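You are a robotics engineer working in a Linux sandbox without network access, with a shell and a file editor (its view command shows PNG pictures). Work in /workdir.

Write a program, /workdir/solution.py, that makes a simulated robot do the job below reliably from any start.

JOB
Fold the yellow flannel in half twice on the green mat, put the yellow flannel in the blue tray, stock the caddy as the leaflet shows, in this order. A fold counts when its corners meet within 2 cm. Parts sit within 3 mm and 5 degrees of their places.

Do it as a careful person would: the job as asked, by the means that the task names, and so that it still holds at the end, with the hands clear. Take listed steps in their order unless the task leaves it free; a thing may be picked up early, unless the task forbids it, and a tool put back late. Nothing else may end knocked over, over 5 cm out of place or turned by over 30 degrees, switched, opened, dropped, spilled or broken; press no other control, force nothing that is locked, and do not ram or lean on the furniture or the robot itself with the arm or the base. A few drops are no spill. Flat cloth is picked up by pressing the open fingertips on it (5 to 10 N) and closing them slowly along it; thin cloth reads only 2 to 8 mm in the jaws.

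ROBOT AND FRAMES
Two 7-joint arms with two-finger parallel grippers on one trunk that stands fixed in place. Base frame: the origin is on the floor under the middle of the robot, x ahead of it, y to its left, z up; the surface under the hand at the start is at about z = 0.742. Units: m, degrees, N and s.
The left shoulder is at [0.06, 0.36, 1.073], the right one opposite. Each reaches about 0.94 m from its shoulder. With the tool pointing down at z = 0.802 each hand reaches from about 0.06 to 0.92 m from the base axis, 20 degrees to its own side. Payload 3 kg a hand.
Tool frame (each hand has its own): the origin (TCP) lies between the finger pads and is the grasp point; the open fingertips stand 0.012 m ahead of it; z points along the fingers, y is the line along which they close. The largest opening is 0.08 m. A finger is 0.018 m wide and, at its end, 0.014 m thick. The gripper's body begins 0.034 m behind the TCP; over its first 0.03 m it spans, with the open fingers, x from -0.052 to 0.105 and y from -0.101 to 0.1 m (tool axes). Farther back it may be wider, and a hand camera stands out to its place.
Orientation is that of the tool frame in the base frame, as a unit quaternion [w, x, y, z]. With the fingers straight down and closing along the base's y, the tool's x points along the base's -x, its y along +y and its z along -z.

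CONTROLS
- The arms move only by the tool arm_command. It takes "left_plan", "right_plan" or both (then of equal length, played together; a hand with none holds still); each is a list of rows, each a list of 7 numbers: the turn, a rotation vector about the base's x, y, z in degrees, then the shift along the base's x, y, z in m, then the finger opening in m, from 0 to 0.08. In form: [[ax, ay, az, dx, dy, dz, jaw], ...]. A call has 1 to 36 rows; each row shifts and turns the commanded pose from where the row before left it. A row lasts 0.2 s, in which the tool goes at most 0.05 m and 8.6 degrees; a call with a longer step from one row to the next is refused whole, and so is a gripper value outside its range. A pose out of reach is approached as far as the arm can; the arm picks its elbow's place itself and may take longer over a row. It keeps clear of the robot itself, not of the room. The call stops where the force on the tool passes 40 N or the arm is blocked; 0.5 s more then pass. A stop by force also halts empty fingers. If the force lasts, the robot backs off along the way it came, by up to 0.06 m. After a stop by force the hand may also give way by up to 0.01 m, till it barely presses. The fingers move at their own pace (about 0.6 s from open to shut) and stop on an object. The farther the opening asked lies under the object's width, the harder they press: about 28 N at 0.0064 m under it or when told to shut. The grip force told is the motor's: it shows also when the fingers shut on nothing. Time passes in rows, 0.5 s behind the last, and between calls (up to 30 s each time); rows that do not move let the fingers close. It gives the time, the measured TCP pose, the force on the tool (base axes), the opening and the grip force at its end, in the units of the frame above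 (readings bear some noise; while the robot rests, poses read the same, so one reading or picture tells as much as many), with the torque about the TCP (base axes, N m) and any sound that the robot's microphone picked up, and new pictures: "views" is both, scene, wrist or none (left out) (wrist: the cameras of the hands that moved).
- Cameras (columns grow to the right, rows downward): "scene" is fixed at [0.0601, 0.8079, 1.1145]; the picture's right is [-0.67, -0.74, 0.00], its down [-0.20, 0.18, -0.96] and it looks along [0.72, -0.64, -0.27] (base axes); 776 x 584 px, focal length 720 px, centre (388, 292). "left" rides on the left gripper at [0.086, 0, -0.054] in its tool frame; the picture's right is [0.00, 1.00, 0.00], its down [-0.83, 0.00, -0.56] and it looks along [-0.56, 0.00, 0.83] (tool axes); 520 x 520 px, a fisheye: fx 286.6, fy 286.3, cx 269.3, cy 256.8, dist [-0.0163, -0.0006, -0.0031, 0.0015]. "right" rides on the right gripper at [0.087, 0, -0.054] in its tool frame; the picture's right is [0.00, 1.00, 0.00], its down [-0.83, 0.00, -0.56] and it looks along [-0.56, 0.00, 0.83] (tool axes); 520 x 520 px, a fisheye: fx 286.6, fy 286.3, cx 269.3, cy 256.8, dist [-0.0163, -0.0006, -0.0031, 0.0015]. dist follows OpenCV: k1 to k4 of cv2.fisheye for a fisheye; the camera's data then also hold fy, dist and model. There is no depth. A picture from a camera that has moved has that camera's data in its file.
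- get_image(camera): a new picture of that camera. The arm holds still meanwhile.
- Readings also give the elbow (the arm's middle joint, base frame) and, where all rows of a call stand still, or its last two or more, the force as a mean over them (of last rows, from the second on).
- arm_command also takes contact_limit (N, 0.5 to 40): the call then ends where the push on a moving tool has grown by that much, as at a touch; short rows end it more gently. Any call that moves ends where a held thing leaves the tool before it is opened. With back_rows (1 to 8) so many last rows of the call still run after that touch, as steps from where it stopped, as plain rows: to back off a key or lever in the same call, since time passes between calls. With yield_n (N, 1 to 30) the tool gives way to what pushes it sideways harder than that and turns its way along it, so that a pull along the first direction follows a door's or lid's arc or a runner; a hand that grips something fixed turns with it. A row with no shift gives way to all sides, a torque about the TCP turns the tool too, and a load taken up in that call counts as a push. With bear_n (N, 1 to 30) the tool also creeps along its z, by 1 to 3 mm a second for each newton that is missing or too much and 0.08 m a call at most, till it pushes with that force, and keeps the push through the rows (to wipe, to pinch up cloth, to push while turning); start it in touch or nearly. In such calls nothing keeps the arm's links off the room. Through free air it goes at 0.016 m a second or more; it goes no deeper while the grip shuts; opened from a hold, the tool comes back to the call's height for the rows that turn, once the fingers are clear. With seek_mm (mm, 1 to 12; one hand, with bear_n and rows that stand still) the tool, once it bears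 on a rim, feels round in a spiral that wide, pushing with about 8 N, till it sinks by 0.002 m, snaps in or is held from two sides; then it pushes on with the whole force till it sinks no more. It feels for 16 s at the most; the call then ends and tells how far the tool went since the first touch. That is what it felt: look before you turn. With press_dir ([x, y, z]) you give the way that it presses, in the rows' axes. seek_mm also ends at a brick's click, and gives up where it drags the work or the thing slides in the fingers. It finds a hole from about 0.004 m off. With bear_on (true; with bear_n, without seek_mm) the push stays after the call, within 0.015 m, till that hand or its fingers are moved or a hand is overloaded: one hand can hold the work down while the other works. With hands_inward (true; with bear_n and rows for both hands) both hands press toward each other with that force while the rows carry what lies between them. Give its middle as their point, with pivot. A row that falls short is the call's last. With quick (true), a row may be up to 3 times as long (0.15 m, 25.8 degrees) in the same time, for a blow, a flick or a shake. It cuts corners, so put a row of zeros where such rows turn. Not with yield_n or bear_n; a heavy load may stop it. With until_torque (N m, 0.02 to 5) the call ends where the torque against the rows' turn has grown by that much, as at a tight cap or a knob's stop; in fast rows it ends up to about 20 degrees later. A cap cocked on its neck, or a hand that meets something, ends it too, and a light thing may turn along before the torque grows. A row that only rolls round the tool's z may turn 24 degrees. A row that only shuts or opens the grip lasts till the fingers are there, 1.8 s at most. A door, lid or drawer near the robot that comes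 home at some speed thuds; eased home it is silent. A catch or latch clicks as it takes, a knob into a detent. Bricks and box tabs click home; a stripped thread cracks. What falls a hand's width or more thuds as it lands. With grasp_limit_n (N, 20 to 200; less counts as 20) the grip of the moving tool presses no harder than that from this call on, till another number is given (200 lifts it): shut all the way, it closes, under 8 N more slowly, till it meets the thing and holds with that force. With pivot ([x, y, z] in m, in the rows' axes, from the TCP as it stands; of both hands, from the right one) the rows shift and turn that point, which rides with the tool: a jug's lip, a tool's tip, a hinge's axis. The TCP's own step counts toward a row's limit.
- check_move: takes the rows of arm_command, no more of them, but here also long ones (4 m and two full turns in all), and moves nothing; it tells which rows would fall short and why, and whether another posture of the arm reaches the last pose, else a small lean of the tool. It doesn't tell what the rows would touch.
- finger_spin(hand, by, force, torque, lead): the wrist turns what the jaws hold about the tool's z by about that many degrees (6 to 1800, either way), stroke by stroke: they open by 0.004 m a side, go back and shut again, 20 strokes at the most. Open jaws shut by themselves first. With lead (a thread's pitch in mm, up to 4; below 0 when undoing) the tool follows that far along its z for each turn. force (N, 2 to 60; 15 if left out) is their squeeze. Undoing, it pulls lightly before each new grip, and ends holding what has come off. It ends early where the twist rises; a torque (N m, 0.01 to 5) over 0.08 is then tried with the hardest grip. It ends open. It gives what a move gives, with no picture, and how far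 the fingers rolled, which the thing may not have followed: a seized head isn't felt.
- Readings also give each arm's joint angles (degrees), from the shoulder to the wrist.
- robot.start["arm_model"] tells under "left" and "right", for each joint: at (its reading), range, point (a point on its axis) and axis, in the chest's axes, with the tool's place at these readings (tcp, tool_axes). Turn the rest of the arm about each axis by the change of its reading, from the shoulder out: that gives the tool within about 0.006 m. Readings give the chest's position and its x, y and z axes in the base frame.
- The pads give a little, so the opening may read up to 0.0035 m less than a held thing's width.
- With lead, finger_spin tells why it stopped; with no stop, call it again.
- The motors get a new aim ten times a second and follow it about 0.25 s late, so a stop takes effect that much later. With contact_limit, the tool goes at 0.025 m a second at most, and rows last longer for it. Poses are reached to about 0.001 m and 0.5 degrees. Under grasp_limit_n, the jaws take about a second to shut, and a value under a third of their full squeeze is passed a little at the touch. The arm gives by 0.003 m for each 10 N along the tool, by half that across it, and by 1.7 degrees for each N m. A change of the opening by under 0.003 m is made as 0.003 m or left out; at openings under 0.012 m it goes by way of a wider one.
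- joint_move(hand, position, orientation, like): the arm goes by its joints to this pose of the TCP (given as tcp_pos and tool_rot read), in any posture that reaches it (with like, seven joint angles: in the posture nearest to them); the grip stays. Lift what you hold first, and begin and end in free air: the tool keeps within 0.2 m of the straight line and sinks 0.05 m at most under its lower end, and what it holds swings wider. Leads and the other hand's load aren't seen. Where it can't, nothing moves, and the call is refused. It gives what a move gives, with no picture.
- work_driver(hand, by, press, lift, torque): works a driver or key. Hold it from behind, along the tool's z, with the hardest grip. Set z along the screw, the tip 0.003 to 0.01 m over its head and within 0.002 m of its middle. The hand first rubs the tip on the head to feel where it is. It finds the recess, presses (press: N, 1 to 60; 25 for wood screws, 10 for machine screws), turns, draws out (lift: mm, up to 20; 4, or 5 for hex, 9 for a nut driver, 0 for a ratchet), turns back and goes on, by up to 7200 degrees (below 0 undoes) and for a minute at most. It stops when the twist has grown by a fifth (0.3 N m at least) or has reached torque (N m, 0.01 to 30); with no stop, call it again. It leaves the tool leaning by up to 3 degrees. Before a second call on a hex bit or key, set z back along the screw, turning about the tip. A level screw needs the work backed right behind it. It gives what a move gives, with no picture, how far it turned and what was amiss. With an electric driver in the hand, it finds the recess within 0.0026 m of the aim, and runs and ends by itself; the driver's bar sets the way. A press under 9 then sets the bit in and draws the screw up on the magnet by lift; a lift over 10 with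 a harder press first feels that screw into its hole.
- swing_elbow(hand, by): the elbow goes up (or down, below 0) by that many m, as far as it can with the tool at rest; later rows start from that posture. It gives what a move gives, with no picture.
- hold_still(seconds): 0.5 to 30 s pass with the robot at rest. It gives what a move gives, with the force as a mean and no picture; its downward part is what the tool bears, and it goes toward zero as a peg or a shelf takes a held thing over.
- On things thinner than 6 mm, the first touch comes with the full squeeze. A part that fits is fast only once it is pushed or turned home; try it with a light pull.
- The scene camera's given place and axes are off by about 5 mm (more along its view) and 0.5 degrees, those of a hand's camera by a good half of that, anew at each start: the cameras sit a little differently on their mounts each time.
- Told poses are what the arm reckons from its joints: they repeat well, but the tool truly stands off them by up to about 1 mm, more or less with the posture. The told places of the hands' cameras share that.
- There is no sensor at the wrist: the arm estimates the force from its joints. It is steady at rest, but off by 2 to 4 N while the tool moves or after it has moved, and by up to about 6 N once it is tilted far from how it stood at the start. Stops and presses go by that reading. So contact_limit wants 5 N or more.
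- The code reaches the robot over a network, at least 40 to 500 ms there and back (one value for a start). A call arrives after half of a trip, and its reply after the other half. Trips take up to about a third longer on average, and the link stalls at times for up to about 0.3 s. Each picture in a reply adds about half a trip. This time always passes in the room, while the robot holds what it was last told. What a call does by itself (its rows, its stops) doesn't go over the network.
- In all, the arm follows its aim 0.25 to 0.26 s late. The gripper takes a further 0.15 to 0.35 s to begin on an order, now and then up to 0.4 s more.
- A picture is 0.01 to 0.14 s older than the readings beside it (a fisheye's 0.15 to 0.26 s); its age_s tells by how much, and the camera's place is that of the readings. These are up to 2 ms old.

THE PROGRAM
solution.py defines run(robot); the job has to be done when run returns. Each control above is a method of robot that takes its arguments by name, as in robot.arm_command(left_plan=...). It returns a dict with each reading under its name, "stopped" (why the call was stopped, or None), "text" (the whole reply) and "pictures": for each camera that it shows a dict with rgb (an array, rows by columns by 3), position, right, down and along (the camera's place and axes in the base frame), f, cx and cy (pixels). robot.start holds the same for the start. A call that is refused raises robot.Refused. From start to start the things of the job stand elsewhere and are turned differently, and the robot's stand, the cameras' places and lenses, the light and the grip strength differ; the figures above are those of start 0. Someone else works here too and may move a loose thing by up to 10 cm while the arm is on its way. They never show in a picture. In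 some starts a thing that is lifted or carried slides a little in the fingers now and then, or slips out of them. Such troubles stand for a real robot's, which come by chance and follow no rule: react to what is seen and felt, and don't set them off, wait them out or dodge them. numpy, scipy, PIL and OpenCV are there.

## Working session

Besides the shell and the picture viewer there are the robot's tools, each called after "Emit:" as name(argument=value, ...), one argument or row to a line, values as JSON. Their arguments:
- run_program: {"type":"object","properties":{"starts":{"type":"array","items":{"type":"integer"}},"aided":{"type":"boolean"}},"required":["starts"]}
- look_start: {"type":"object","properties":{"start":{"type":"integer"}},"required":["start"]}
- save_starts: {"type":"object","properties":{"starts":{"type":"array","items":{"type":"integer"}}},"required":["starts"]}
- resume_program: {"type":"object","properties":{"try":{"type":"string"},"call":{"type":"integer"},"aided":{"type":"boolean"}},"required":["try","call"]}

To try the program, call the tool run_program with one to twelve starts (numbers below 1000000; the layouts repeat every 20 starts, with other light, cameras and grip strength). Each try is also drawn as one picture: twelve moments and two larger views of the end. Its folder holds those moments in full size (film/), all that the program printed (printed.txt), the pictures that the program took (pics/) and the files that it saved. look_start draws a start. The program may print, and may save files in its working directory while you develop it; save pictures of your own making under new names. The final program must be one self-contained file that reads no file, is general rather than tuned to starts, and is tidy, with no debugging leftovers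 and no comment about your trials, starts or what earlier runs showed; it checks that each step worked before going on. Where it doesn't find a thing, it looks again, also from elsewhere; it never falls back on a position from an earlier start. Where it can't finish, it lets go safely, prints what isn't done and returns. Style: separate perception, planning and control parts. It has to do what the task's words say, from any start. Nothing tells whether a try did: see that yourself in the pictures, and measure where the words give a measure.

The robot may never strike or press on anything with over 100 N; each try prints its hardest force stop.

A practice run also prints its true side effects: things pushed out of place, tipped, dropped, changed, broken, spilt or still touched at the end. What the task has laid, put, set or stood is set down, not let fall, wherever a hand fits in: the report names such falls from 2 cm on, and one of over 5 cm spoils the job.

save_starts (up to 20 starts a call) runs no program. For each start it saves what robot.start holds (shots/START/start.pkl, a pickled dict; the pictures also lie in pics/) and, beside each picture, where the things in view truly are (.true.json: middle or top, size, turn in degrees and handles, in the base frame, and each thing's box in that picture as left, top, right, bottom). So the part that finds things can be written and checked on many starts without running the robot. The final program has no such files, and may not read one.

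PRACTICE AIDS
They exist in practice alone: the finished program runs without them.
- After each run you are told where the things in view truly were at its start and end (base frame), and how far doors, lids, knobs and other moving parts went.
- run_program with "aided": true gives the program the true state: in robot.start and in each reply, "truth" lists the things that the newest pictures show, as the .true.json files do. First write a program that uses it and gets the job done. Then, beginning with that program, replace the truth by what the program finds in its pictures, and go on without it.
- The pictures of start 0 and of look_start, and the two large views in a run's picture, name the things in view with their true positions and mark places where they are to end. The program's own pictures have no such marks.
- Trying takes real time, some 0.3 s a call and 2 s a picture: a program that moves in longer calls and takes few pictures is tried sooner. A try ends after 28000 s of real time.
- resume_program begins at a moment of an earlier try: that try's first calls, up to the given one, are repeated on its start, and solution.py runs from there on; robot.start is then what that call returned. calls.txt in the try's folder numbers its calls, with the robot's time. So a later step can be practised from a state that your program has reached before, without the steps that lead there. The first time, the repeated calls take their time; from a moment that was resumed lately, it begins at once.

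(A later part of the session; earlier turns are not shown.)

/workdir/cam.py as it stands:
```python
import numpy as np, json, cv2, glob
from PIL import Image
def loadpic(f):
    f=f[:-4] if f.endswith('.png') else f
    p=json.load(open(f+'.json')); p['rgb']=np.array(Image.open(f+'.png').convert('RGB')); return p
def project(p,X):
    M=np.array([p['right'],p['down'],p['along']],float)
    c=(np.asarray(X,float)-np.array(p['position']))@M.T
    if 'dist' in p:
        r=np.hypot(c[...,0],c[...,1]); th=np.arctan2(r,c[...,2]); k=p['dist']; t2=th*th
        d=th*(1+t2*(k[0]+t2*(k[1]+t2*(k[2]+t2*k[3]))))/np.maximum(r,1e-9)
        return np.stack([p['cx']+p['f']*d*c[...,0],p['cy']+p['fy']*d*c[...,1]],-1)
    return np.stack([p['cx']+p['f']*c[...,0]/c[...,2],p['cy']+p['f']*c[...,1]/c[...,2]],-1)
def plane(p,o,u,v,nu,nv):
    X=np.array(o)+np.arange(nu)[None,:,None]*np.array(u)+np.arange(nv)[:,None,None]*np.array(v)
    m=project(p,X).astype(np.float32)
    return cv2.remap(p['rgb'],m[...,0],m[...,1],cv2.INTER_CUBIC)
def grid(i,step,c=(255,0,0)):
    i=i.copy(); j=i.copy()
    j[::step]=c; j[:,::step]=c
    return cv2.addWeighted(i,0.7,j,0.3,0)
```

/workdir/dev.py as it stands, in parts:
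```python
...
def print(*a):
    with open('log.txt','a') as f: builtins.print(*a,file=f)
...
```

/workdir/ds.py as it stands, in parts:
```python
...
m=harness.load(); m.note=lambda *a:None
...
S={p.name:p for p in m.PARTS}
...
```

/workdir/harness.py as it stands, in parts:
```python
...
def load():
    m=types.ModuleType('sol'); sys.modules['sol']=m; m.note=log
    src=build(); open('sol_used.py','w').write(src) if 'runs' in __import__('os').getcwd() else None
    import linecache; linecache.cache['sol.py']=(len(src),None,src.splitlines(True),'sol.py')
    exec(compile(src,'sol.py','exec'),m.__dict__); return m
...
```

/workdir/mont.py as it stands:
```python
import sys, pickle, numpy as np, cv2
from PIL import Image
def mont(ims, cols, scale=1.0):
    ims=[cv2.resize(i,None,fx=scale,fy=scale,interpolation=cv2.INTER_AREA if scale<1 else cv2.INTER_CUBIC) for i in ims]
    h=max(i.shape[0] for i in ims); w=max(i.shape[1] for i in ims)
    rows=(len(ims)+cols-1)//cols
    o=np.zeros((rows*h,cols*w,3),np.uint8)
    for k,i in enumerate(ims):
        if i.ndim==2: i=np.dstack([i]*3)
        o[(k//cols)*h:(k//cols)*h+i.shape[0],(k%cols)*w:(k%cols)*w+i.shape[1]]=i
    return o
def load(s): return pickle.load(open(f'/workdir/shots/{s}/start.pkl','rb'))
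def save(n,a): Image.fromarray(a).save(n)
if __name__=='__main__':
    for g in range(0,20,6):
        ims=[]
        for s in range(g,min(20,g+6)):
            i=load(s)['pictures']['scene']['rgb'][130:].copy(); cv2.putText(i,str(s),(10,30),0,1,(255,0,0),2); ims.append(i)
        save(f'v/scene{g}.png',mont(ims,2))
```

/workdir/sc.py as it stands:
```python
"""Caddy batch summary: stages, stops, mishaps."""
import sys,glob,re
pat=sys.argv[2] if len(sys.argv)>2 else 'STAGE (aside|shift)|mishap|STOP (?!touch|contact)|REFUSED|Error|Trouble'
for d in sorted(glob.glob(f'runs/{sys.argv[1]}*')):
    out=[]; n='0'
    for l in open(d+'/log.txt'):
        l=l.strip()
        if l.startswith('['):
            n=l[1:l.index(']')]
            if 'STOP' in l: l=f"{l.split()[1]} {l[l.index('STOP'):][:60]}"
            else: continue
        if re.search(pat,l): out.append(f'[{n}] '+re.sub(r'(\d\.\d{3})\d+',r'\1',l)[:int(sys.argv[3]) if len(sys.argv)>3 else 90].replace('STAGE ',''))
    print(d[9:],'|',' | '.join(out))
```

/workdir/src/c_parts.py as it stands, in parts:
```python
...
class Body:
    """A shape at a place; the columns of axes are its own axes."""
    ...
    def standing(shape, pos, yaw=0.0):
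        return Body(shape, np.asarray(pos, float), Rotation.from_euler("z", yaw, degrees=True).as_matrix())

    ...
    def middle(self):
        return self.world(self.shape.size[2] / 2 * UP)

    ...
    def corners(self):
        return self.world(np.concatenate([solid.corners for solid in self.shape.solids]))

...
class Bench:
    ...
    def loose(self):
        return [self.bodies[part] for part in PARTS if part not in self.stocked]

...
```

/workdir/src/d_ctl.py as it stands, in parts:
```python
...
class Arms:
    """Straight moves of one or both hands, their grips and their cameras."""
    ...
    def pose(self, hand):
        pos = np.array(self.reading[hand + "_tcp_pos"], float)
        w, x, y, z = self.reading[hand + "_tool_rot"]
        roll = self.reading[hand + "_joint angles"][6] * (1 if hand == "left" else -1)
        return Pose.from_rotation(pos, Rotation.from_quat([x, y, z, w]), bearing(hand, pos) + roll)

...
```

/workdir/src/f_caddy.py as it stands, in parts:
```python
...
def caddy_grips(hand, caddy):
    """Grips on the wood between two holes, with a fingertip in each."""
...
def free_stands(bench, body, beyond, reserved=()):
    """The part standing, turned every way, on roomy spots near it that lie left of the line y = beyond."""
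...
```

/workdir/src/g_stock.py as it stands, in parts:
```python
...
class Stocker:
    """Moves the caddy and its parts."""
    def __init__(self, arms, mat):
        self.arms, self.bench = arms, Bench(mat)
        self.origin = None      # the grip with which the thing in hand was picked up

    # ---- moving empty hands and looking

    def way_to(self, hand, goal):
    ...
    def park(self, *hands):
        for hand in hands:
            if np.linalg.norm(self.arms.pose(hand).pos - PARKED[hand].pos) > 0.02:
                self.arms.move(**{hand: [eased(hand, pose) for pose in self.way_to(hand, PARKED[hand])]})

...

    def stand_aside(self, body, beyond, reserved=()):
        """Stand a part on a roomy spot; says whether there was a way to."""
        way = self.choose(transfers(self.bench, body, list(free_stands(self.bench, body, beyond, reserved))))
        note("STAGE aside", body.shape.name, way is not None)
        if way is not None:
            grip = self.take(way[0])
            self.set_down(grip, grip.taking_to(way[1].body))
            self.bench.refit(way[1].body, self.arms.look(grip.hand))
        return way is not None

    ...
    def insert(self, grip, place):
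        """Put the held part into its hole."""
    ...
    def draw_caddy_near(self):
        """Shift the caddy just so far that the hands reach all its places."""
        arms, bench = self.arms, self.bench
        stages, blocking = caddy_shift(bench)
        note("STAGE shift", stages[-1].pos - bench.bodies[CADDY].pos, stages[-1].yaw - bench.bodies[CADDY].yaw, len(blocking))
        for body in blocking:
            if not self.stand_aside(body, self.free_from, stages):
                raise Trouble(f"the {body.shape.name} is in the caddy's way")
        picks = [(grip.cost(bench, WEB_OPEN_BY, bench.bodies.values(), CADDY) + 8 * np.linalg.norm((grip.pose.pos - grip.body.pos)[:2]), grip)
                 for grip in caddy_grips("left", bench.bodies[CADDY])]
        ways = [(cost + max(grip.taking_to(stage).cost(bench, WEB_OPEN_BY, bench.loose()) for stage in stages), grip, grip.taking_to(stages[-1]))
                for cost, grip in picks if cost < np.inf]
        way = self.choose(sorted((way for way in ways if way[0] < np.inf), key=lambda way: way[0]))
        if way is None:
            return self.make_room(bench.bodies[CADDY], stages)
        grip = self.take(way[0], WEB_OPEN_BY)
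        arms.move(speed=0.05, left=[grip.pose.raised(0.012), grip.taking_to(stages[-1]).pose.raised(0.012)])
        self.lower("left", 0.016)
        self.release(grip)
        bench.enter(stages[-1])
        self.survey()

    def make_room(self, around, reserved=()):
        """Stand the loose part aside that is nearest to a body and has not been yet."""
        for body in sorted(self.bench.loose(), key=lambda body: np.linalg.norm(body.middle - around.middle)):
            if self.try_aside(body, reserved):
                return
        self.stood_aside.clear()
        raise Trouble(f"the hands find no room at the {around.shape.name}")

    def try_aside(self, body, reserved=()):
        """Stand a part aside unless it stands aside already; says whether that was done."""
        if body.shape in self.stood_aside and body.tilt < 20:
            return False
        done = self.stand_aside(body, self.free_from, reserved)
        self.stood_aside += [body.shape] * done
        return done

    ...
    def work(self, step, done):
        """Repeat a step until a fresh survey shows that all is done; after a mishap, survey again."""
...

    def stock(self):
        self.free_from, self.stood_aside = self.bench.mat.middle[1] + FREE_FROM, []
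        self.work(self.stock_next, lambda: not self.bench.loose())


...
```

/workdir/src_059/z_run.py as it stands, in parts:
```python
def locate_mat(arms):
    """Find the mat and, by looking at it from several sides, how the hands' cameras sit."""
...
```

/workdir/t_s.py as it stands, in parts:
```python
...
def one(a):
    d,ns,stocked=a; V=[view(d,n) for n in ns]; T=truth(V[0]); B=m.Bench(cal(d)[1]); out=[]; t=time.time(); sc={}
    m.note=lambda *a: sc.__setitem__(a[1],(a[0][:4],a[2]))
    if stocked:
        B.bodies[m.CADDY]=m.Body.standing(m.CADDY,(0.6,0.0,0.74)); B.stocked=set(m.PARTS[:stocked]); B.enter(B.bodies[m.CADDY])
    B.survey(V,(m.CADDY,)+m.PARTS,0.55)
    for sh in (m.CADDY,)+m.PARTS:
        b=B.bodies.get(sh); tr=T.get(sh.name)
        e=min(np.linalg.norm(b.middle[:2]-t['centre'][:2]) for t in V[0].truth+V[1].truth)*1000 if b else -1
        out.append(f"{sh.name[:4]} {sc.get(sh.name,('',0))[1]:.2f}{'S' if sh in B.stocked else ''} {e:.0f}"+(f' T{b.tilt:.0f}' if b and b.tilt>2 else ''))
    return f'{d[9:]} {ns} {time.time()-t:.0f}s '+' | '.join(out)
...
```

```bash
cd /workdir; sed -i "s/for t in V\[0\].truth+V\[1\].truth)/for t in V[0].truth+V[1].truth if 'centre' in t)/" t_s.py; OMP_NUM_THREADS=1 timeout 570 python t_s.py
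```

```text
start100 (22, 25) 13s cadd 0.97 2 | grey 0.86 1 | oran 0.94 1 | bott 0.84 0 | red  0.94 1 | whit 0.97 0 | blue 0.88 0
start100 (186, 189) 13s cadd 0.91 0 | grey 0.80S 2 | oran 0.74S 1 | bott 0.89S 1 | red  0.91S 1 | whit 0.88S 1 | blue 0.84S 0
start102 (22, 25) 15s cadd 0.99 1 | grey 0.97 1 | oran 0.92 1 | bott 0.90 1 | red  0.95 0 | whit 0.96 2 | blue 1.00 1
start103 (22, 25) 25s cadd 0.98 1 | grey 0.89 0 | oran 0.94 1 | bott 0.78 1 | red  0.93 0 | whit 0.95 1 | blue 0.91 0
start103 (140, 143) 28s cadd 0.93 1 | grey 0.86S 1 | oran 0.75S 2 | bott 0.76 1 | red  0.97 0 | whit 0.93 1 | blue 0.96 0
start104 (22, 25) 13s cadd 1.00 1 | grey 0.90 1 | oran 0.97 1 | bott 0.89 1 | red  0.90 1 | whit 1.00 1 | blue 0.79 1
start104 (190, 193) 12s cadd 0.91 2 | grey 0.93S 2 | oran 0.79S 0 | bott 0.84S 1 | red  0.89S 2 | whit 0.83S 2 | blue 0.88S 2
start107 (22, 25) 23s cadd 0.97 1 | grey 0.80 1 | oran 0.99 1 | bott 0.84 1 | red  0.87 1 | whit 0.95 1 | blue 0.83 1
start107 (177, 180) 18s cadd 0.95 2 | grey 0.80S 1 | oran 0.72S 1 | bott 0.86S 1 | red  0.85S 1 | whit 0.97S 2 | blue 0.82S 1
start108 (22, 25) 12s cadd 1.00 2 | grey 0.90 1 | oran 0.92 1 | bott 0.86 1 | red  0.90 1 | whit 0.97 1 | blue 0.93 2
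start108 (172, 175) 12s cadd 0.93 1 | grey 0.78S 1 | oran 0.67S 2 | bott 0.87S 1 | red  0.92S 2 | whit 0.96S 2 | blue 0.96S 2
start109 (22, 25) 12s cadd 0.99 1 | grey 0.89 1 | oran 0.94 0 | bott 0.87 1 | red  0.91 1 | whit 0.91 1 | blue 0.93 1
start109 (253, 256) 10s cadd 0.94 1 | grey 0.79S 1 | oran 0.78S 2 | bott 0.81S 1 | red  0.92S 1 | whit 0.91S 1 | blue 0.91S 1
start111 (22, 25) 20s cadd 1.00 1 | grey 0.85 1 | oran 0.98 1 | bott 0.82 1 | red  0.93 1 | whit 0.94 1 | blue 0.92 1
start111 (197, 200) 17s cadd 0.91 2 | grey 0.89S 3 | oran 0.82S 2 | bott 0.82S 2 | red  0.97S 1 | whit 0.93S 2 | blue 0.83S 1
start112 (22, 25) 20s cadd 0.98 2 | grey 0.97 1 | oran 0.96 1 | bott 0.79 1 T4 | red  0.98 2 | whit 0.98 2 | blue 0.87 1
start113 (22, 25) 13s cadd 0.98 1 | grey 0.90 2 | oran 0.98 1 | bott 0.85 1 | red  0.94 1 | whit 0.89 0 | blue 0.90 0
start113 (110, 113) 13s cadd 0.93 0 | grey 0.84S 1 | oran 0.69S 1 | bott 0.89S 0 | red  0.94 1 T90 | whit 0.90 0 | blue 0.91 1
start113 (249, 252) 11s cadd 0.94 1 | grey 0.83S 1 | oran 0.77S 1 | bott 0.88S 0 | red  0.82S 1 | whit 0.94S 1 | blue 0.89S 1
start117 (22, 25) 12s cadd 0.97 1 | grey 0.89 1 | oran 1.00 1 | bott 0.85 1 | red  0.98 1 | whit 0.94 1 | blue 0.88 2
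start117 (187, 190) 11s cadd 0.95 1 | grey 0.78S 1 | oran 0.83S 0 | bott 0.89S 1 | red  0.90S 1 | whit 0.91S 1 | blue 0.94S 1
start119 (22, 25) 11s cadd 0.98 2 | grey 0.83 2 | oran 0.91 2 | bott 0.83 1 | red  0.93 2 | whit 0.93 2 | blue 0.92 1
start119 (300, 303) 10s cadd 0.94 1 | grey 0.88S 2 | oran 0.77S 2 | bott 0.89S 2 | red  0.92S 0 | whit 0.86S 1 | blue 0.87S 1
```

```bash
cd /workdir; python - <<'EOF'
import json,glob,numpy as np
for s in range(20):
    T=json.load(open(glob.glob(f'shots/{s}/pics/*scene.true.json')[0])); T=T if isinstance(T,list) else T.get('things',T)
    my=[-.02,-.07,-.12,-.22,-.07,-.12,.08,-.12,-.07,-.12,-.12,-.02,.08,.03,-.12,-.07,-.12,-.02,.03,-.02][s]
    c=[t for t in T if 'caddy' in t['name']][0]; a=np.radians(c['yaw']); R=np.array([[np.cos(a),-np.sin(a)],[np.sin(a),np.cos(a)]])
    C=np.array(c['centre'][:2])+np.array([[.1,.06],[.1,-.06],[-.1,.06],[-.1,-.06]])@R.T; k=np.argmin(C[:,1])
    print(s,'caddy corner',round(C[k,0],3),round(C[k,1]-my,3),[(t['name'][:10],round(t['centre'][0],2),round(t['centre'][1]-my,3)) for t in T if any(k in t['name'] for k in('bob','bar','bottle')) and t['centre'][1]-my<0.29])
EOF
```

```text
0 caddy corner 0.787 0.13 [('compound b', 0.61, 0.259)]
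1 caddy corner 0.852 0.273 [('compound b', 0.61, 0.263)]
2 caddy corner 0.894 0.213 [('large felt', 0.71, 0.287), ('compound b', 0.58, 0.277)]
3 caddy corner 0.796 0.275 [('polish bot', 0.8, 0.165), ('small felt', 0.64, 0.266)]
4 caddy corner 0.818 0.21 [('compound b', 0.57, 0.261)]
5 caddy corner 0.815 0.109 [('compound b', 0.6, 0.26)]
6 caddy corner 0.859 0.272 [('polish bot', 0.67, 0.267)]
7 caddy corner 0.787 0.237 [('large felt', 0.65, 0.268)]
8 caddy corner 0.803 0.195 [('compound b', 0.66, 0.269)]
9 caddy corner 0.897 0.315 [('polish bot', 0.7, 0.27)]
10 caddy corner 0.788 0.323 [('polish bot', 0.77, 0.284), ('compound b', 0.7, 0.275)]
11 caddy corner 0.89 0.16 []
12 caddy corner 0.91 0.291 [('polish bot', 0.74, 0.228), ('compound b', 0.66, 0.26)]
13 caddy corner 0.792 0.208 [('polish bot', 0.68, 0.275), ('compound b', 0.62, 0.289)]
14 caddy corner 0.737 0.293 [('compound b', 0.67, 0.263), ('compound b', 0.61, 0.224)]
15 caddy corner 0.771 0.144 [('compound b', 0.65, 0.245)]
16 caddy corner 0.876 0.29 [('small felt', 0.68, 0.245), ('compound b', 0.8, 0.249)]
17 caddy corner 0.908 0.235 [('polish bot', 0.69, 0.233), ('small felt', 0.63, 0.288)]
18 caddy corner 0.776 0.277 [('compound b', 0.79, 0.225), ('compound b', 0.6, 0.254)]
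19 caddy corner 0.904 0.247 []
```

```bash
cd /workdir; python - <<'EOF'
p='src/g_stock.py'; s=open(p).read()
old=s[s.index("    def stock(self):"):]
s=s.replace(old,'''    def near_mat(self):
        """The parts that the left hand could brush while it works on the flannel; the taller, the farther out."""
        return [body for body in self.bench.loose()
                if body.middle[1] - self.bench.mat.middle[1] < 0.17 + 1.3 * np.ptp(body.corners[:, 2])]

    def clear_next(self):
        body = self.near_mat()[0]
        if not self.stand_aside(body):
            self.make_room(body)

    def clear_mat(self):
        self.free_from, self.stood_aside = self.bench.mat.middle[1] + 0.32, []
        self.work(self.clear_next, lambda: not self.near_mat())

    def stock(self):
        self.free_from, self.stood_aside = self.bench.mat.middle[1] + FREE_FROM, []
        self.work(self.stock_next, lambda: not self.bench.loose())


FREE_FROM = 0.2

''')
s=s.replace("def stand_aside(self, body, beyond, reserved=()):","def stand_aside(self, body, reserved=()):").replace("free_stands(self.bench, body, beyond, reserved)","free_stands(self.bench, body, self.free_from, reserved)")
s=s.replace("self.stand_aside(body, self.free_from, stages)","self.stand_aside(body, stages)").replace("self.stand_aside(body, self.free_from, reserved)","self.stand_aside(body, reserved)")
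s=s.replace('''        self.origin = None      # the grip with which the thing in hand was picked up
''','''        self.origin = None      # the grip with which the thing in hand was picked up
        self.free_from = None   # the y from which on parts may be stood aside
        self.stood_aside = []
''')
open(p,'w').write(s)
EOF
cat > solution.py <<'EOF'
import sys; sys.path.insert(0,'/workdir')
import harness, numpy as np
from harness import log
def f(m,p):
    A=m.Arms(p); mat,_=m.locate_mat(A); S=m.Stocker(A,mat); S.clear_mat(); S.stock(); S.park('left','right'); print('done',p.n)
def run(robot): harness.run(robot,f)
EOF
python -c "
import harness; m=harness.load()"; python -m pyflakes --version 2>/dev/null; python - <<'EOF'
from ds import *
c=m.Body.standing(m.CADDY,(0.8,0.3,0.74),0)
from collections import Counter
print(Counter((round(g.width,4),int(round(np.linalg.norm(g.pose.lean)))) for g in m.caddy_grips('left',c)))
EOF
```

```text
Counter({(0.0288, 10): 8, (0.0288, 5): 8, (0.0257, 45): 4, (0.0257, 40): 4, (0.0257, 35): 4, (0.0257, 30): 4, (0.0257, 25): 4, (0.0257, 20): 4, (0.0257, 15): 4, (0.0257, 10): 4, (0.0257, 5): 4, (0.0328, 35): 4, (0.0328, 30): 4, (0.0328, 25): 4, (0.0328, 20): 4, (0.0328, 15): 4, (0.0328, 10): 4, (0.0328, 5): 4, (0.0363, 20): 4, (0.0363, 15): 4, (0.0363, 10): 4, (0.0363, 5): 4, (0.0288, 0): 4, (0.0257, 0): 2, (0.0328, 0): 2, (0.0363, 0): 2})
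```

Emit:
run_program(
  starts=[121,122,123,125,126,130,132,134,135,136,138,139],
  aided=true,
)

```text
start 121: the program ran to its end; ended at 235 s after 157 calls; force stops 0; side effects: none; picture: runs/061_start121/film.png
truly, at the start (base frame, m): yellow flannel middle [0.737, -0.068, 0.761], its own corners [[0.763, 0.04, 0.743], [0.795, -0.071, 0.743], [0.637, -0.129, 0.745], [0.743, -0.106, 0.778]], 22% lying open; green mat top [0.758, -0.07, 0.742], turned -90.0 degrees; tray top [0.728, -0.41, 0.744], turned -90.0 degrees; polishing caddy middle [0.856, 0.32, 0.756], turned -123.0 degrees; polish bottle middle [0.58, 0.295, 0.783], turned -93.0 degrees; large felt bob middle [0.609, 0.374, 0.771], turned 51.0 degrees; small felt bob middle [0.713, 0.341, 0.773], turned -143.0 degrees; compound bar middle [0.681, 0.427, 0.767], turned -44.0 degrees; compound bar middle [0.585, 0.437, 0.767], turned -4.0 degrees; compound bar middle [0.612, 0.193, 0.767], turned -172.0 degrees; blue tray middle [0.728, -0.41, 0.755], turned -90.0 degrees
truly, at the end (base frame, m): yellow flannel middle [0.737, -0.068, 0.761], its own corners [[0.763, 0.04, 0.743], [0.795, -0.071, 0.743], [0.637, -0.129, 0.745], [0.743, -0.106, 0.778]], 22% lying open; green mat top [0.758, -0.07, 0.742], turned -90.0 degrees; tray top [0.728, -0.41, 0.744], turned -90.0 degrees; polishing caddy middle [0.856, 0.32, 0.756], turned -123.0 degrees; polish bottle middle [0.912, 0.366, 0.795], turned -86.0 degrees; large felt bob middle [0.874, 0.308, 0.783], turned 178.0 degrees; small felt bob middle [0.836, 0.249, 0.785], turned -146.0 degrees; compound bar middle [0.826, 0.339, 0.779], turned -123.0 degrees; compound bar middle [0.79, 0.284, 0.779], turned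 -124.0 degrees; compound bar middle [0.861, 0.395, 0.779], turned -123.0 degrees; blue tray middle [0.728, -0.41, 0.755], turned -90.0 degrees
done 157

start 122: the program ran to its end; ended at 599 s after 333 calls; force stops 0; side effects: none; picture: runs/061_start122/film.png
truly, at the start (base frame, m): yellow flannel middle [0.753, -0.175, 0.76], its own corners [[0.768, -0.07, 0.743], [0.799, -0.175, 0.743], [0.661, -0.215, 0.743], [0.739, -0.171, 0.786]], 22% lying open; green mat top [0.758, -0.12, 0.742], turned -90.0 degrees; tray top [0.728, -0.46, 0.744], turned -90.0 degrees; polishing caddy middle [0.839, 0.196, 0.756], turned 87.0 degrees; polish bottle middle [0.731, 0.328, 0.783], turned -99.0 degrees; large felt bob middle [0.713, 0.167, 0.771], turned 60.0 degrees; small felt bob middle [0.732, 0.258, 0.773], turned -14.0 degrees; compound bar middle [0.579, 0.157, 0.767], turned 73.0 degrees; compound bar middle [0.674, 0.448, 0.767], turned 170.0 degrees; compound bar middle [0.624, 0.242, 0.767], turned 163.0 degrees; blue tray middle [0.728, -0.46, 0.755], turned -90.0 degrees
truly, at the end (base frame, m): yellow flannel middle [0.753, -0.175, 0.76], its own corners [[0.768, -0.07, 0.743], [0.799, -0.175, 0.743], [0.661, -0.215, 0.743], [0.739, -0.171, 0.786]], 22% lying open; green mat top [0.758, -0.12, 0.742], turned -90.0 degrees; tray top [0.728, -0.46, 0.744], turned -90.0 degrees; polishing caddy middle [0.817, 0.153, 0.757], turned 60.0 degrees; polish bottle middle [0.763, 0.104, 0.797], turned -88.0 degrees; large felt bob middle [0.799, 0.164, 0.784], turned 91.0 degrees; small felt bob middle [0.833, 0.225, 0.785], turned -73.0 degrees; compound bar middle [0.848, 0.136, 0.781], turned 60.0 degrees; compound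 bar middle [0.881, 0.193, 0.78], turned 60.0 degrees; compound bar middle [0.627, 0.242, 0.767], turned 163.0 degrees; blue tray middle [0.728, -0.46, 0.755], turned -90.0 degrees
EXC Trouble('the blue bar has slid in the fingers') at call 333

start 123: the program ran to its end; ended at 403 s after 266 calls; force stops 0; side effects: none; picture: runs/061_start123/film.png
truly, at the start (base frame, m): yellow flannel middle [0.774, -0.187, 0.764], its own corners [[0.724, -0.105, 0.743], [0.807, -0.16, 0.743], [0.736, -0.298, 0.748], [0.801, -0.217, 0.789]], 19% lying open; green mat top [0.758, -0.22, 0.742], turned -90.0 degrees; tray top [0.728, -0.56, 0.744], turned -90.0 degrees; polishing caddy middle [0.876, 0.14, 0.756], turned 16.0 degrees; polish bottle middle [0.796, -0.055, 0.785], turned 86.0 degrees; large felt bob middle [0.587, 0.169, 0.771], turned -169.0 degrees; small felt bob middle [0.643, 0.046, 0.773], turned 98.0 degrees; compound bar middle [0.702, 0.322, 0.767], turned 159.0 degrees; compound bar middle [0.59, 0.096, 0.767], turned -178.0 degrees; compound bar middle [0.705, 0.156, 0.767], turned 56.0 degrees
truly, at the end (base frame, m): yellow flannel middle [0.774, -0.187, 0.764], its own corners [[0.724, -0.105, 0.743], [0.807, -0.16, 0.743], [0.736, -0.298, 0.748], [0.801, -0.217, 0.789]], 19% lying open; green mat top [0.758, -0.22, 0.742], turned -90.0 degrees; tray top [0.728, -0.56, 0.744], turned -90.0 degrees; polishing caddy middle [0.812, 0.158, 0.756], turned 15.0 degrees; polish bottle middle [0.738, 0.161, 0.795], turned 114.0 degrees; large felt bob middle [0.805, 0.179, 0.783], turned -134.0 degrees; small felt bob middle [0.873, 0.198, 0.785], turned 84.0 degrees; compound bar middle [0.82, 0.123, 0.779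], turned -165.0 degrees; compound bar middle [0.884, 0.14, 0.779], turned -165.0 degrees; compound bar middle [0.763, 0.108, 0.785], turned 15.0 degrees; blue tray middle [0.728, -0.56, 0.755], turned -90.0 degrees
EXC Trouble('the blue bar is nowhere to be seen') at call 266

start 125: the program ran to its end; ended at 269 s after 155 calls; force stops 0; side effects: none; picture: runs/061_start125/film.png
truly, at the start (base frame, m): yellow flannel middle [0.768, -0.149, 0.762], its own corners [[0.803, -0.043, 0.743], [0.824, -0.162, 0.743], [0.669, -0.215, 0.743], [0.761, -0.182, 0.783]], 24% lying open; green mat top [0.758, -0.12, 0.742], turned -90.0 degrees; tray top [0.728, -0.46, 0.744], turned -90.0 degrees; polishing caddy middle [0.815, 0.107, 0.758], turned -121.0 degrees; polish bottle middle [0.667, 0.193, 0.783], turned -28.0 degrees; large felt bob middle [0.683, 0.304, 0.771], turned -78.0 degrees; small felt bob middle [0.566, 0.4, 0.773], turned -152.0 degrees; compound bar middle [0.734, 0.403, 0.767], turned -173.0 degrees; compound bar middle [0.575, 0.253, 0.767], turned 65.0 degrees; compound bar middle [0.602, 0.14, 0.767], turned 20.0 degrees; blue tray middle [0.728, -0.46, 0.755], turned -90.0 degrees
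truly, at the end (base frame, m): yellow flannel middle [0.768, -0.149, 0.762], its own corners [[0.803, -0.043, 0.743], [0.824, -0.162, 0.743], [0.669, -0.215, 0.743], [0.761, -0.182, 0.783]], 24% lying open; green mat top [0.758, -0.12, 0.742], turned -90.0 degrees; tray top [0.728, -0.46, 0.744], turned -90.0 degrees; polishing caddy middle [0.815, 0.107, 0.758], turned -121.0 degrees; polish bottle middle [0.868, 0.156, 0.796], turned -29.0 degrees; large felt bob middle [0.833, 0.096, 0.785], turned -169.0 degrees; small felt bob middle [0.797, 0.036, 0.788], turned -172.0 degrees; compound bar middle [0.783, 0.125, 0.781], turned -121.0 degrees; compound bar middle [0.749, 0.069, 0.782], turned 59.0 degrees; compound bar middle [0.817, 0.183, 0.78], turned 59.0 degrees; blue tray middle [0.728, -0.46, 0.755], turned -90.0 degrees
done 155

start 126: the program ran to its end; ended at 506 s after 276 calls; force stops 0; side effects: none; picture: runs/061_start126/film.png
truly, at the start (base frame, m): yellow flannel middle [0.763, 0.037, 0.759], its own corners [[0.737, 0.154, 0.743], [0.808, 0.076, 0.743], [0.722, -0.068, 0.743], [0.803, 0.034, 0.751]], 21% lying open; green mat top [0.758, 0.08, 0.742], turned -90.0 degrees; tray top [0.728, -0.26, 0.744], turned -90.0 degrees; polishing caddy middle [0.864, 0.468, 0.756], turned -61.0 degrees; polish bottle middle [0.674, 0.347, 0.783], turned -98.0 degrees; large felt bob middle [0.665, 0.49, 0.771], turned 175.0 degrees; small felt bob middle [0.654, 0.575, 0.773], turned -39.0 degrees; compound bar middle [0.667, 0.41, 0.767], turned 46.0 degrees; compound bar middle [0.576, 0.382, 0.767], turned -2.0 degrees; compound bar middle [0.594, 0.453, 0.767], turned -92.0 degrees; blue tray middle [0.728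, -0.26, 0.755], turned -90.0 degrees
truly, at the end (base frame, m): yellow flannel middle [0.763, 0.037, 0.759], its own corners [[0.737, 0.154, 0.743], [0.808, 0.076, 0.743], [0.722, -0.068, 0.743], [0.803, 0.034, 0.751]], 21% lying open; green mat top [0.758, 0.08, 0.742], turned -90.0 degrees; tray top [0.728, -0.26, 0.744], turned -90.0 degrees; polishing caddy middle [0.862, 0.468, 0.756], turned -61.0 degrees; polish bottle middle [0.847, 0.54, 0.795], turned -79.0 degrees; large felt bob middle [0.881, 0.479, 0.783], turned 174.0 degrees; small felt bob middle [0.915, 0.418, 0.785], turned -19.0 degrees; compound bar middle [0.784, 0.447, 0.767], turned 119.0 degrees; compound bar middle [0.862, 0.392, 0.779], turned -61.0 degrees; compound bar middle [0.618, 0.451, 0.767], turned -80.0 degrees; blue tray middle [0.728, -0.26, 0.755], turned -90.0 degrees
EXC Trouble('the fingers missed the white bar') at call 276

start 130: the program ran to its end; ended at 708 s after 416 calls; force stops 0; side effects: none; picture: runs/061_start130/film.png
truly, at the start (base frame, m): yellow flannel middle [0.809, -0.165, 0.759], its own corners [[0.791, -0.049, 0.743], [0.863, -0.125, 0.743], [0.768, -0.283, 0.743], [0.779, -0.192, 0.782]], 26% lying open; green mat top [0.758, -0.12, 0.742], turned -90.0 degrees; tray top [0.728, -0.46, 0.744], turned -90.0 degrees; polishing caddy middle [0.81, 0.317, 0.756], turned 110.0 degrees; polish bottle middle [0.765, 0.164, 0.783], turned -71.0 degrees; large felt bob middle [0.643, 0.415, 0.771], turned 8.0 degrees; small felt bob middle [0.667, 0.209, 0.773], turned 162.0 degrees; compound bar middle [0.565, 0.288, 0.767], turned -24.0 degrees; compound bar middle [0.668, 0.324, 0.767], turned -33.0 degrees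; compound bar middle [0.696, 0.155, 0.767], turned -161.0 degrees; blue tray middle [0.728, -0.46, 0.755], turned -90.0 degrees
truly, at the end (base frame, m): yellow flannel middle [0.809, -0.165, 0.759], its own corners [[0.791, -0.049, 0.743], [0.863, -0.125, 0.743], [0.768, -0.283, 0.743], [0.779, -0.192, 0.782]], 26% lying open; green mat top [0.758, -0.12, 0.742], turned -90.0 degrees; tray top [0.728, -0.46, 0.744], turned -90.0 degrees; polishing caddy middle [0.811, 0.314, 0.756], turned 110.0 degrees; polish bottle middle [0.814, 0.241, 0.795], turned -100.0 degrees; large felt bob middle [0.79, 0.307, 0.783], turned -22.0 degrees; small felt bob middle [0.767, 0.372, 0.785], turned -170.0 degrees; compound bar middle [0.844, 0.327, 0.779], turned -69.0 degrees; compound bar middle [0.822, 0.388, 0.779], turned -70.0 degrees; compound bar middle [0.67, 0.201, 0.767], turned 0.0 degrees; leaflet middle [1.031, 0.322, 0.873], turned -93.0 degrees; blue tray middle [0.728, -0.46, 0.755], turned -90.0 degrees
EXC Trouble('the caddy is not where it was') at call 416

start 132: the program ran to its end; ended at 353 s after 202 calls; force stops 0; side effects: none; picture: runs/061_start132/film.png
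truly, at the start (base frame, m): yellow flannel middle [0.698, 0.011, 0.764], its own corners [[0.687, 0.113, 0.743], [0.742, 0.02, 0.743], [0.613, -0.077, 0.743], [0.706, -0.007, 0.792]], 21% lying open; green mat top [0.758, 0.08, 0.742], turned -90.0 degrees; tray top [0.728, -0.26, 0.744], turned -90.0 degrees; polishing caddy middle [0.882, 0.483, 0.756], turned 72.0 degrees; polish bottle middle [0.741, 0.308, 0.784], turned 143.0 degrees; large felt bob middle [0.662, 0.406, 0.771], turned 70.0 degrees; small felt bob middle [0.738, 0.459, 0.773], turned 70.0 degrees; compound bar middle [0.594, 0.477, 0.767], turned 7.0 degrees; compound bar middle [0.645, 0.544, 0.767], turned -7.0 degrees; compound bar middle [0.657, 0.339, 0.767], turned 149.0 degrees; blue tray middle [0.728, -0.26, 0.755], turned -90.0 degrees
truly, at the end (base frame, m): yellow flannel middle [0.698, 0.011, 0.764], its own corners [[0.687, 0.113, 0.743], [0.742, 0.02, 0.743], [0.613, -0.077, 0.743], [0.706, -0.007, 0.792]], 21% lying open; green mat top [0.758, 0.08, 0.742], turned -90.0 degrees; tray top [0.728, -0.26, 0.744], turned -90.0 degrees; polishing caddy middle [0.839, 0.474, 0.756], turned 72.0 degrees; polish bottle middle [0.796, 0.414, 0.795], turned 165.0 degrees; large felt bob middle [0.818, 0.481, 0.783], turned 51.0 degrees; small felt bob middle [0.84, 0.547, 0.785], turned 92.0 degrees; compound bar middle [0.872, 0.463, 0.779], turned -108.0 degrees; compound bar middle [0.893, 0.526, 0.779], turned 72.0 degrees; compound bar middle [0.852, 0.4, 0.779], turned 71.0 degrees; blue tray middle [0.728, -0.26, 0.755], turned -90.0 degrees
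done 202

start 134: the program ran to its end; ended at 245 s after 162 calls; force stops 0; side effects: none; picture: runs/061_start134/film.png
truly, at the start (base frame, m): yellow flannel middle [0.74, -0.093, 0.762], its own corners [[0.75, 0.027, 0.743], [0.796, -0.071, 0.743], [0.662, -0.182, 0.745], [0.743, -0.116, 0.799]], 23% lying open; green mat top [0.758, -0.12, 0.742], turned -90.0 degrees; tray top [0.728, -0.46, 0.744], turned -90.0 degrees; polishing caddy middle [0.827, 0.247, 0.756], turned 9.0 degrees; polish bottle middle [0.678, 0.217, 0.783], turned 109.0 degrees; large felt bob middle [0.595, 0.292, 0.771], turned -173.0 degrees; small felt bob middle [0.669, 0.391, 0.773], turned 149.0 degrees; compound bar middle [0.662, 0.289, 0.767], turned 62.0 degrees; compound bar middle [0.672, 0.142, 0.767], turned -72.0 degrees; compound bar middle [0.611, 0.104, 0.768], turned 12.0 degrees; blue tray middle [0.728, -0.46, 0.755], turned -90.0 degrees
truly, at the end (base frame, m): yellow flannel middle [0.74, -0.093, 0.762], its own corners [[0.75, 0.027, 0.743], [0.796, -0.071, 0.743], [0.662, -0.182, 0.745], [0.743, -0.116, 0.799]], 23% lying open; green mat top [0.758, -0.12, 0.742], turned -90.0 degrees; tray top [0.728, -0.46, 0.744], turned -90.0 degrees; polishing caddy middle [0.827, 0.248, 0.756], turned 9.0 degrees; polish bottle middle [0.755, 0.259, 0.795], turned 128.0 degrees; large felt bob middle [0.823, 0.269, 0.783], turned -174.0 degrees; small felt bob middle [0.893, 0.28, 0.785], turned 158.0 degrees; compound bar middle [0.832, 0.213, 0.779], turned 9.0 degrees; compound bar middle [0.897, 0.222, 0.779], turned -171.0 degrees; compound bar middle [0.767, 0.203, 0.779], turned 9.0 degrees; blue tray middle [0.728, -0.46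, 0.755], turned -90.0 degrees
done 162

start 135: the program ran to its end; ended at 254 s after 156 calls; force stops 0; side effects: none; picture: runs/061_start135/film.png
truly, at the start (base frame, m): yellow flannel middle [0.724, -0.109, 0.762], its own corners [[0.686, -0.009, 0.743], [0.768, -0.091, 0.743], [0.675, -0.208, 0.743], [0.736, -0.14, 0.774]], 22% lying open; tray top [0.728, -0.41, 0.744], turned -90.0 degrees; polishing caddy middle [0.813, 0.183, 0.757], turned 38.0 degrees; polish bottle middle [0.63, 0.371, 0.783], turned -131.0 degrees; large felt bob middle [0.732, 0.488, 0.771], turned -16.0 degrees; small felt bob middle [0.587, 0.226, 0.773], turned 48.0 degrees; compound bar middle [0.653, 0.175, 0.767], turned -123.0 degrees; compound bar middle [0.805, 0.33, 0.767], turned 127.0 degrees; compound bar middle [0.736, 0.368, 0.767], turned 28.0 degrees; blue tray middle [0.728, -0.41, 0.755], turned -90.0 degrees
truly, at the end (base frame, m): yellow flannel middle [0.724, -0.109, 0.762], its own corners [[0.686, -0.009, 0.743], [0.768, -0.091, 0.743], [0.675, -0.208, 0.743], [0.736, -0.14, 0.774]], 22% lying open; green mat top [0.758, -0.07, 0.742], turned -90.0 degrees; tray top [0.728, -0.41, 0.744], turned -90.0 degrees; polishing caddy middle [0.813, 0.183, 0.757], turned 38.0 degrees; polish bottle middle [0.744, 0.159, 0.797], turned -143.0 degrees; large felt bob middle [0.799, 0.201, 0.784], turned -38.0 degrees; small felt bob middle [0.854, 0.244, 0.786], turned 46.0 degrees; compound bar middle [0.835, 0.156, 0.781], turned -142.0 degrees; compound bar middle [0.887, 0.196, 0.781], turned -143.0 degrees; compound bar middle [0.782, 0.115, 0.782], turned 38.0 degrees; blue tray middle [0.728, -0.41, 0.755], turned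 -90.0 degrees
done 156

start 136: the program ran to its end; ended at 274 s after 168 calls; force stops 0; side effects: none; picture: runs/061_start136/film.png
truly, at the start (base frame, m): yellow flannel middle [0.71, -0.179, 0.763], its own corners [[0.667, -0.08, 0.743], [0.755, -0.17, 0.743], [0.656, -0.277, 0.743], [0.766, -0.172, 0.773]], 20% lying open; green mat top [0.758, -0.12, 0.742], turned -90.0 degrees; tray top [0.728, -0.46, 0.744], turned -90.0 degrees; polishing caddy middle [0.844, 0.282, 0.756], turned -105.0 degrees; polish bottle middle [0.718, 0.316, 0.783], turned -35.0 degrees; large felt bob middle [0.679, 0.244, 0.771], turned -51.0 degrees; small felt bob middle [0.682, 0.125, 0.773], turned 137.0 degrees; compound bar middle [0.593, 0.26, 0.767], turned -9.0 degrees; compound bar middle [0.585, 0.2, 0.767], turned 28.0 degrees; compound bar middle [0.796, 0.129, 0.767], turned -141.0 degrees; blue tray middle [0.728, -0.46, 0.755], turned -90.0 degrees
truly, at the end (base frame, m): yellow flannel middle [0.71, -0.179, 0.763], its own corners [[0.667, -0.08, 0.743], [0.755, -0.17, 0.743], [0.656, -0.277, 0.743], [0.766, -0.172, 0.773]], 20% lying open; green mat top [0.758, -0.12, 0.742], turned -90.0 degrees; tray top [0.728, -0.46, 0.744], turned -90.0 degrees; polishing caddy middle [0.843, 0.283, 0.756], turned -105.0 degrees; polish bottle middle [0.882, 0.344, 0.795], turned -10.0 degrees; large felt bob middle [0.864, 0.278, 0.783], turned -136.0 degrees; small felt bob middle [0.847, 0.21, 0.785], turned 141.0 degrees; compound bar middle [0.809, 0.291, 0.779], turned 76.0 degrees; compound bar middle [0.791, 0.228, 0.779], turned 75.0 degrees; compound bar middle [0.824, 0.356, 0.779], turned -105.0 degrees; blue tray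 middle [0.728, -0.46, 0.755], turned -90.0 degrees
done 168

start 138: the program ran to its end; ended at 317 s after 182 calls; force stops 0; side effects: none; picture: runs/061_start138/film.png
truly, at the start (base frame, m): yellow flannel middle [0.767, -0.02, 0.76], its own corners [[0.727, 0.087, 0.743], [0.807, 0.013, 0.743], [0.715, -0.131, 0.745], [0.785, -0.064, 0.77]], 23% lying open; green mat top [0.758, 0.03, 0.742], turned -90.0 degrees; tray top [0.728, -0.31, 0.744], turned -90.0 degrees; polishing caddy middle [0.846, 0.4, 0.756], turned -158.0 degrees; polish bottle middle [0.618, 0.456, 0.783], turned 155.0 degrees; large felt bob middle [0.672, 0.578, 0.771], turned 160.0 degrees; small felt bob middle [0.789, 0.572, 0.773], turned -174.0 degrees; compound bar middle [0.79, 0.255, 0.769], turned -63.0 degrees; compound bar middle [0.599, 0.284, 0.767], turned 57.0 degrees; compound bar middle [0.676, 0.341, 0.767], turned -95.0 degrees; blue tray middle [0.728, -0.31, 0.755], turned -90.0 degrees
truly, at the end (base frame, m): yellow flannel middle [0.767, -0.02, 0.76], its own corners [[0.727, 0.087, 0.743], [0.807, 0.013, 0.743], [0.715, -0.131, 0.745], [0.785, -0.064, 0.77]], 23% lying open; green mat top [0.758, 0.03, 0.742], turned -90.0 degrees; tray top [0.728, -0.31, 0.744], turned -90.0 degrees; polishing caddy middle [0.819, 0.399, 0.756], turned -131.0 degrees; polish bottle middle [0.882, 0.437, 0.795], turned 153.0 degrees; large felt bob middle [0.836, 0.385, 0.783], turned 138.0 degrees; small felt bob middle [0.79, 0.332, 0.785], turned 165.0 degrees; compound bar middle [0.792, 0.423, 0.779], turned 49.0 degrees; compound bar middle [0.748, 0.374, 0.779], turned 49.0 degrees; compound bar middle [0.835, 0.473, 0.779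], turned -131.0 degrees; blue tray middle [0.728, -0.31, 0.755], turned -90.0 degrees
done 182

start 139: the program ran to its end; ended at 289 s after 196 calls; force stops 0; side effects: none; picture: runs/061_start139/film.png
truly, at the start (base frame, m): yellow flannel middle [0.696, -0.054, 0.76], its own corners [[0.681, 0.059, 0.743], [0.749, -0.022, 0.743], [0.645, -0.166, 0.743], [0.757, -0.097, 0.743]], 23% lying open; green mat top [0.758, -0.02, 0.742], turned -90.0 degrees; tray top [0.728, -0.36, 0.744], turned -90.0 degrees; polishing caddy middle [0.844, 0.327, 0.756], turned 152.0 degrees; polish bottle middle [0.639, 0.407, 0.783], turned 95.0 degrees; large felt bob middle [0.644, 0.481, 0.771], turned -89.0 degrees; small felt bob middle [0.582, 0.281, 0.773], turned 49.0 degrees; compound bar middle [0.712, 0.517, 0.767], turned -15.0 degrees; compound bar middle [0.768, 0.477, 0.767], turned -71.0 degrees; compound bar middle [0.676, 0.274, 0.767], turned 86.0 degrees
truly, at the end (base frame, m): yellow flannel middle [0.696, -0.054, 0.76], its own corners [[0.681, 0.059, 0.743], [0.749, -0.022, 0.743], [0.645, -0.166, 0.743], [0.757, -0.097, 0.743]], 23% lying open; green mat top [0.758, -0.02, 0.742], turned -90.0 degrees; tray top [0.728, -0.36, 0.744], turned -90.0 degrees; polishing caddy middle [0.799, 0.33, 0.756], turned 125.0 degrees; polish bottle middle [0.82, 0.26, 0.795], turned 90.0 degrees; large felt bob middle [0.781, 0.318, 0.783], turned -157.0 degrees; small felt bob middle [0.742, 0.376, 0.785], turned 74.0 degrees; compound bar middle [0.828, 0.351, 0.779], turned -56.0 degrees; compound bar middle [0.791, 0.406, 0.779], turned -55.0 degrees; compound bar middle [0.866, 0.297, 0.779], turned 125.0 degrees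; blue tray middle [0.728, -0.36, 0.755], turned -90.0 degrees
done 196
```

```bash
cd /workdir; python sc.py 061 'STAGE (aside|shift)|mishap|REFUSED|Error' 70; grep -h 'STAGE sank' runs/061*/log.txt | awk '{printf "%s:%.1f ", $3, $NF*1000} END{print ""}'; grep -h '^held' runs/061*/log.txt | sed 's/ bar//; s/ bob//' | awk '{print $2, $3}' | sort -k1,1 -k2n | awk '{if(c[$1]++<14) a[$1]=a[$1] sprintf(" %.2f",$2)} END{for(k in a) print k, c[k], a[k]}'
```

```text
start121 | 
start122 | [31] shift [-0.009, -0.023, 0.0] -27.0 0 | [39] mishap the fingers missed the caddy | [45] shift [-0.087, -0.049, 0.0] -27.0 0 | [168] mishap the blue bar has slid in the fingers | [191] mishap the blue bar has slid in the fingers | [214] mishap the blue bar has slid in the fingers | [237] mishap the blue bar has slid in the fingers | [263] mishap the blue bar has slid in the fingers | [286] mishap the blue bar has slid in the fingers | [309] mishap the blue bar has slid in the fingers | [329] mishap the blue bar has slid in the fingers
start123 | [26] aside bottle True | [50] shift [-0.067, 0.018, 0.0] 0.0 1 | [51] aside blue bar True | [64] aside bottle True | [71] mishap stopped in row 5 (left hand): the held thing left the tool; the | [77] shift [-0.067, 0.018, 0.0] 0.0 0 | [78] aside bottle True | [90] shift [-0.067, 0.018, 0.0] 0.0 0 | [241] mishap the blue bar does not go into its hole
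start125 | 
start126 | [26] aside bottle True | [104] mishap the bottle does not sit in its place | [136] mishap stopped in row 11 (left hand): the held thing left the tool; th | [155] aside white bar True | [158] mishap the white bar is not where it was | [164] aside white bar False | [164] aside white bar False | [165] aside blue bar True | [177] aside white bar False | [177] aside white bar False | [177] mishap the hands find no room at the white bar | [190] mishap the white bar is not where it was | [209] aside white bar True | [212] mishap the white bar is not where it was | [227] aside white bar False | [227] aside white bar False | [228] aside blue bar True | [240] aside white bar False | [240] aside white bar False | [240] mishap the hands find no room at the white bar | [246] aside white bar False | [246] aside white bar False | [247] aside blue bar True | [259] aside white bar False | [259] aside white bar False | [259] mishap the hands find no room at the white bar | [269] aside white bar True | [276] mishap the fingers missed the white bar
start130 | [73] mishap the grey bob does not go into its hole | [208] mishap the blue bar has slid in the fingers | [231] mishap the blue bar has slid in the fingers | [249] mishap stopped in row 5 (left hand): the held thing left the tool; the | [256] aside blue bar True | [291] mishap the blue bar has slid in the fingers | [314] mishap the blue bar has slid in the fingers | [357] mishap the blue bar has slid in the fingers | [383] mishap the blue bar has slid in the fingers | [412] mishap the caddy is not where it was
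start132 | [26] aside bottle True | [50] shift [-0.044, -0.006, 0.0] 0.0 0
start134 | [26] aside blue bar True
start135 | [32] aside red bar True
start136 | [26] aside grey bob True
start138 | [26] aside white bar True | [50] shift [-0.025, -0.001, 0.0] 27.0 0
start139 | [31] shift [-0.044, 0.001, 0.0] -27.0 0 | [73] mishap the orange bob is not where it was | [161] mishap the blue bar has slid in the fingers
grey:0.5 orange:0.7 bottle:0.0 red:-0.1 white:0.8 blue:0.5 grey:0.4 orange:0.7 bottle:0.0 red:0.7 white:-0.2 grey:0.4 orange:1.0 bottle:0.2 red:-0.2 white:0.1 blue:14.7 blue:15.0 blue:15.3 grey:-0.4 orange:0.2 bottle:-0.2 red:-0.2 white:2.3 blue:0.8 grey:0.2 orange:0.3 bottle:-0.4 red:-0.1 grey:24.9 grey:26.0 grey:7.1 grey:22.7 grey:19.2 grey:1.6 orange:0.3 bottle:3.8 red:0.1 white:0.3 blue:20.2 blue:22.5 grey:0.6 orange:1.2 bottle:0.3 red:1.5 white:0.4 blue:1.1 grey:0.4 orange:1.4 bottle:0.5 red:0.1 white:0.2 blue:0.6 grey:0.2 orange:0.3 bottle:-0.1 red:0.7 white:0.4 blue:0.5 grey:0.5 orange:0.5 bottle:-0.2 red:-0.1 white:2.3 blue:0.6 grey:0.3 orange:0.1 bottle:-0.3 red:-0.1 white:2.0 blue:0.6 grey:1.6 orange:0.2 bottle:-0.5 red:0.0 white:1.9 blue:0.9 
orange 22  0.84 0.84 0.84 0.85 0.86 0.86 0.87 0.87 0.88 0.88 0.88 0.89 0.89 0.89
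red 30  0.76 0.78 0.78 0.78 0.78 0.78 0.85 0.85 0.88 0.88 0.90 0.94 0.95 0.95
grey 43  0.65 0.70 0.70 0.74 0.74 0.76 0.77 0.79 0.80 0.80 0.82 0.82 0.82 0.82
white 27  0.83 0.84 0.84 0.84 0.85 0.89 0.90 0.92 0.92 0.92 0.92 0.93 0.96 0.96
bottle 26  0.81 0.82 0.83 0.84 0.84 0.84 0.84 0.84 0.85 0.86 0.86 0.86 0.86 0.86
blue 67  0.00 0.00 0.00 0.00 0.00 0.40 0.40 0.40 0.40 0.42 0.42 0.42 0.42 0.44
```

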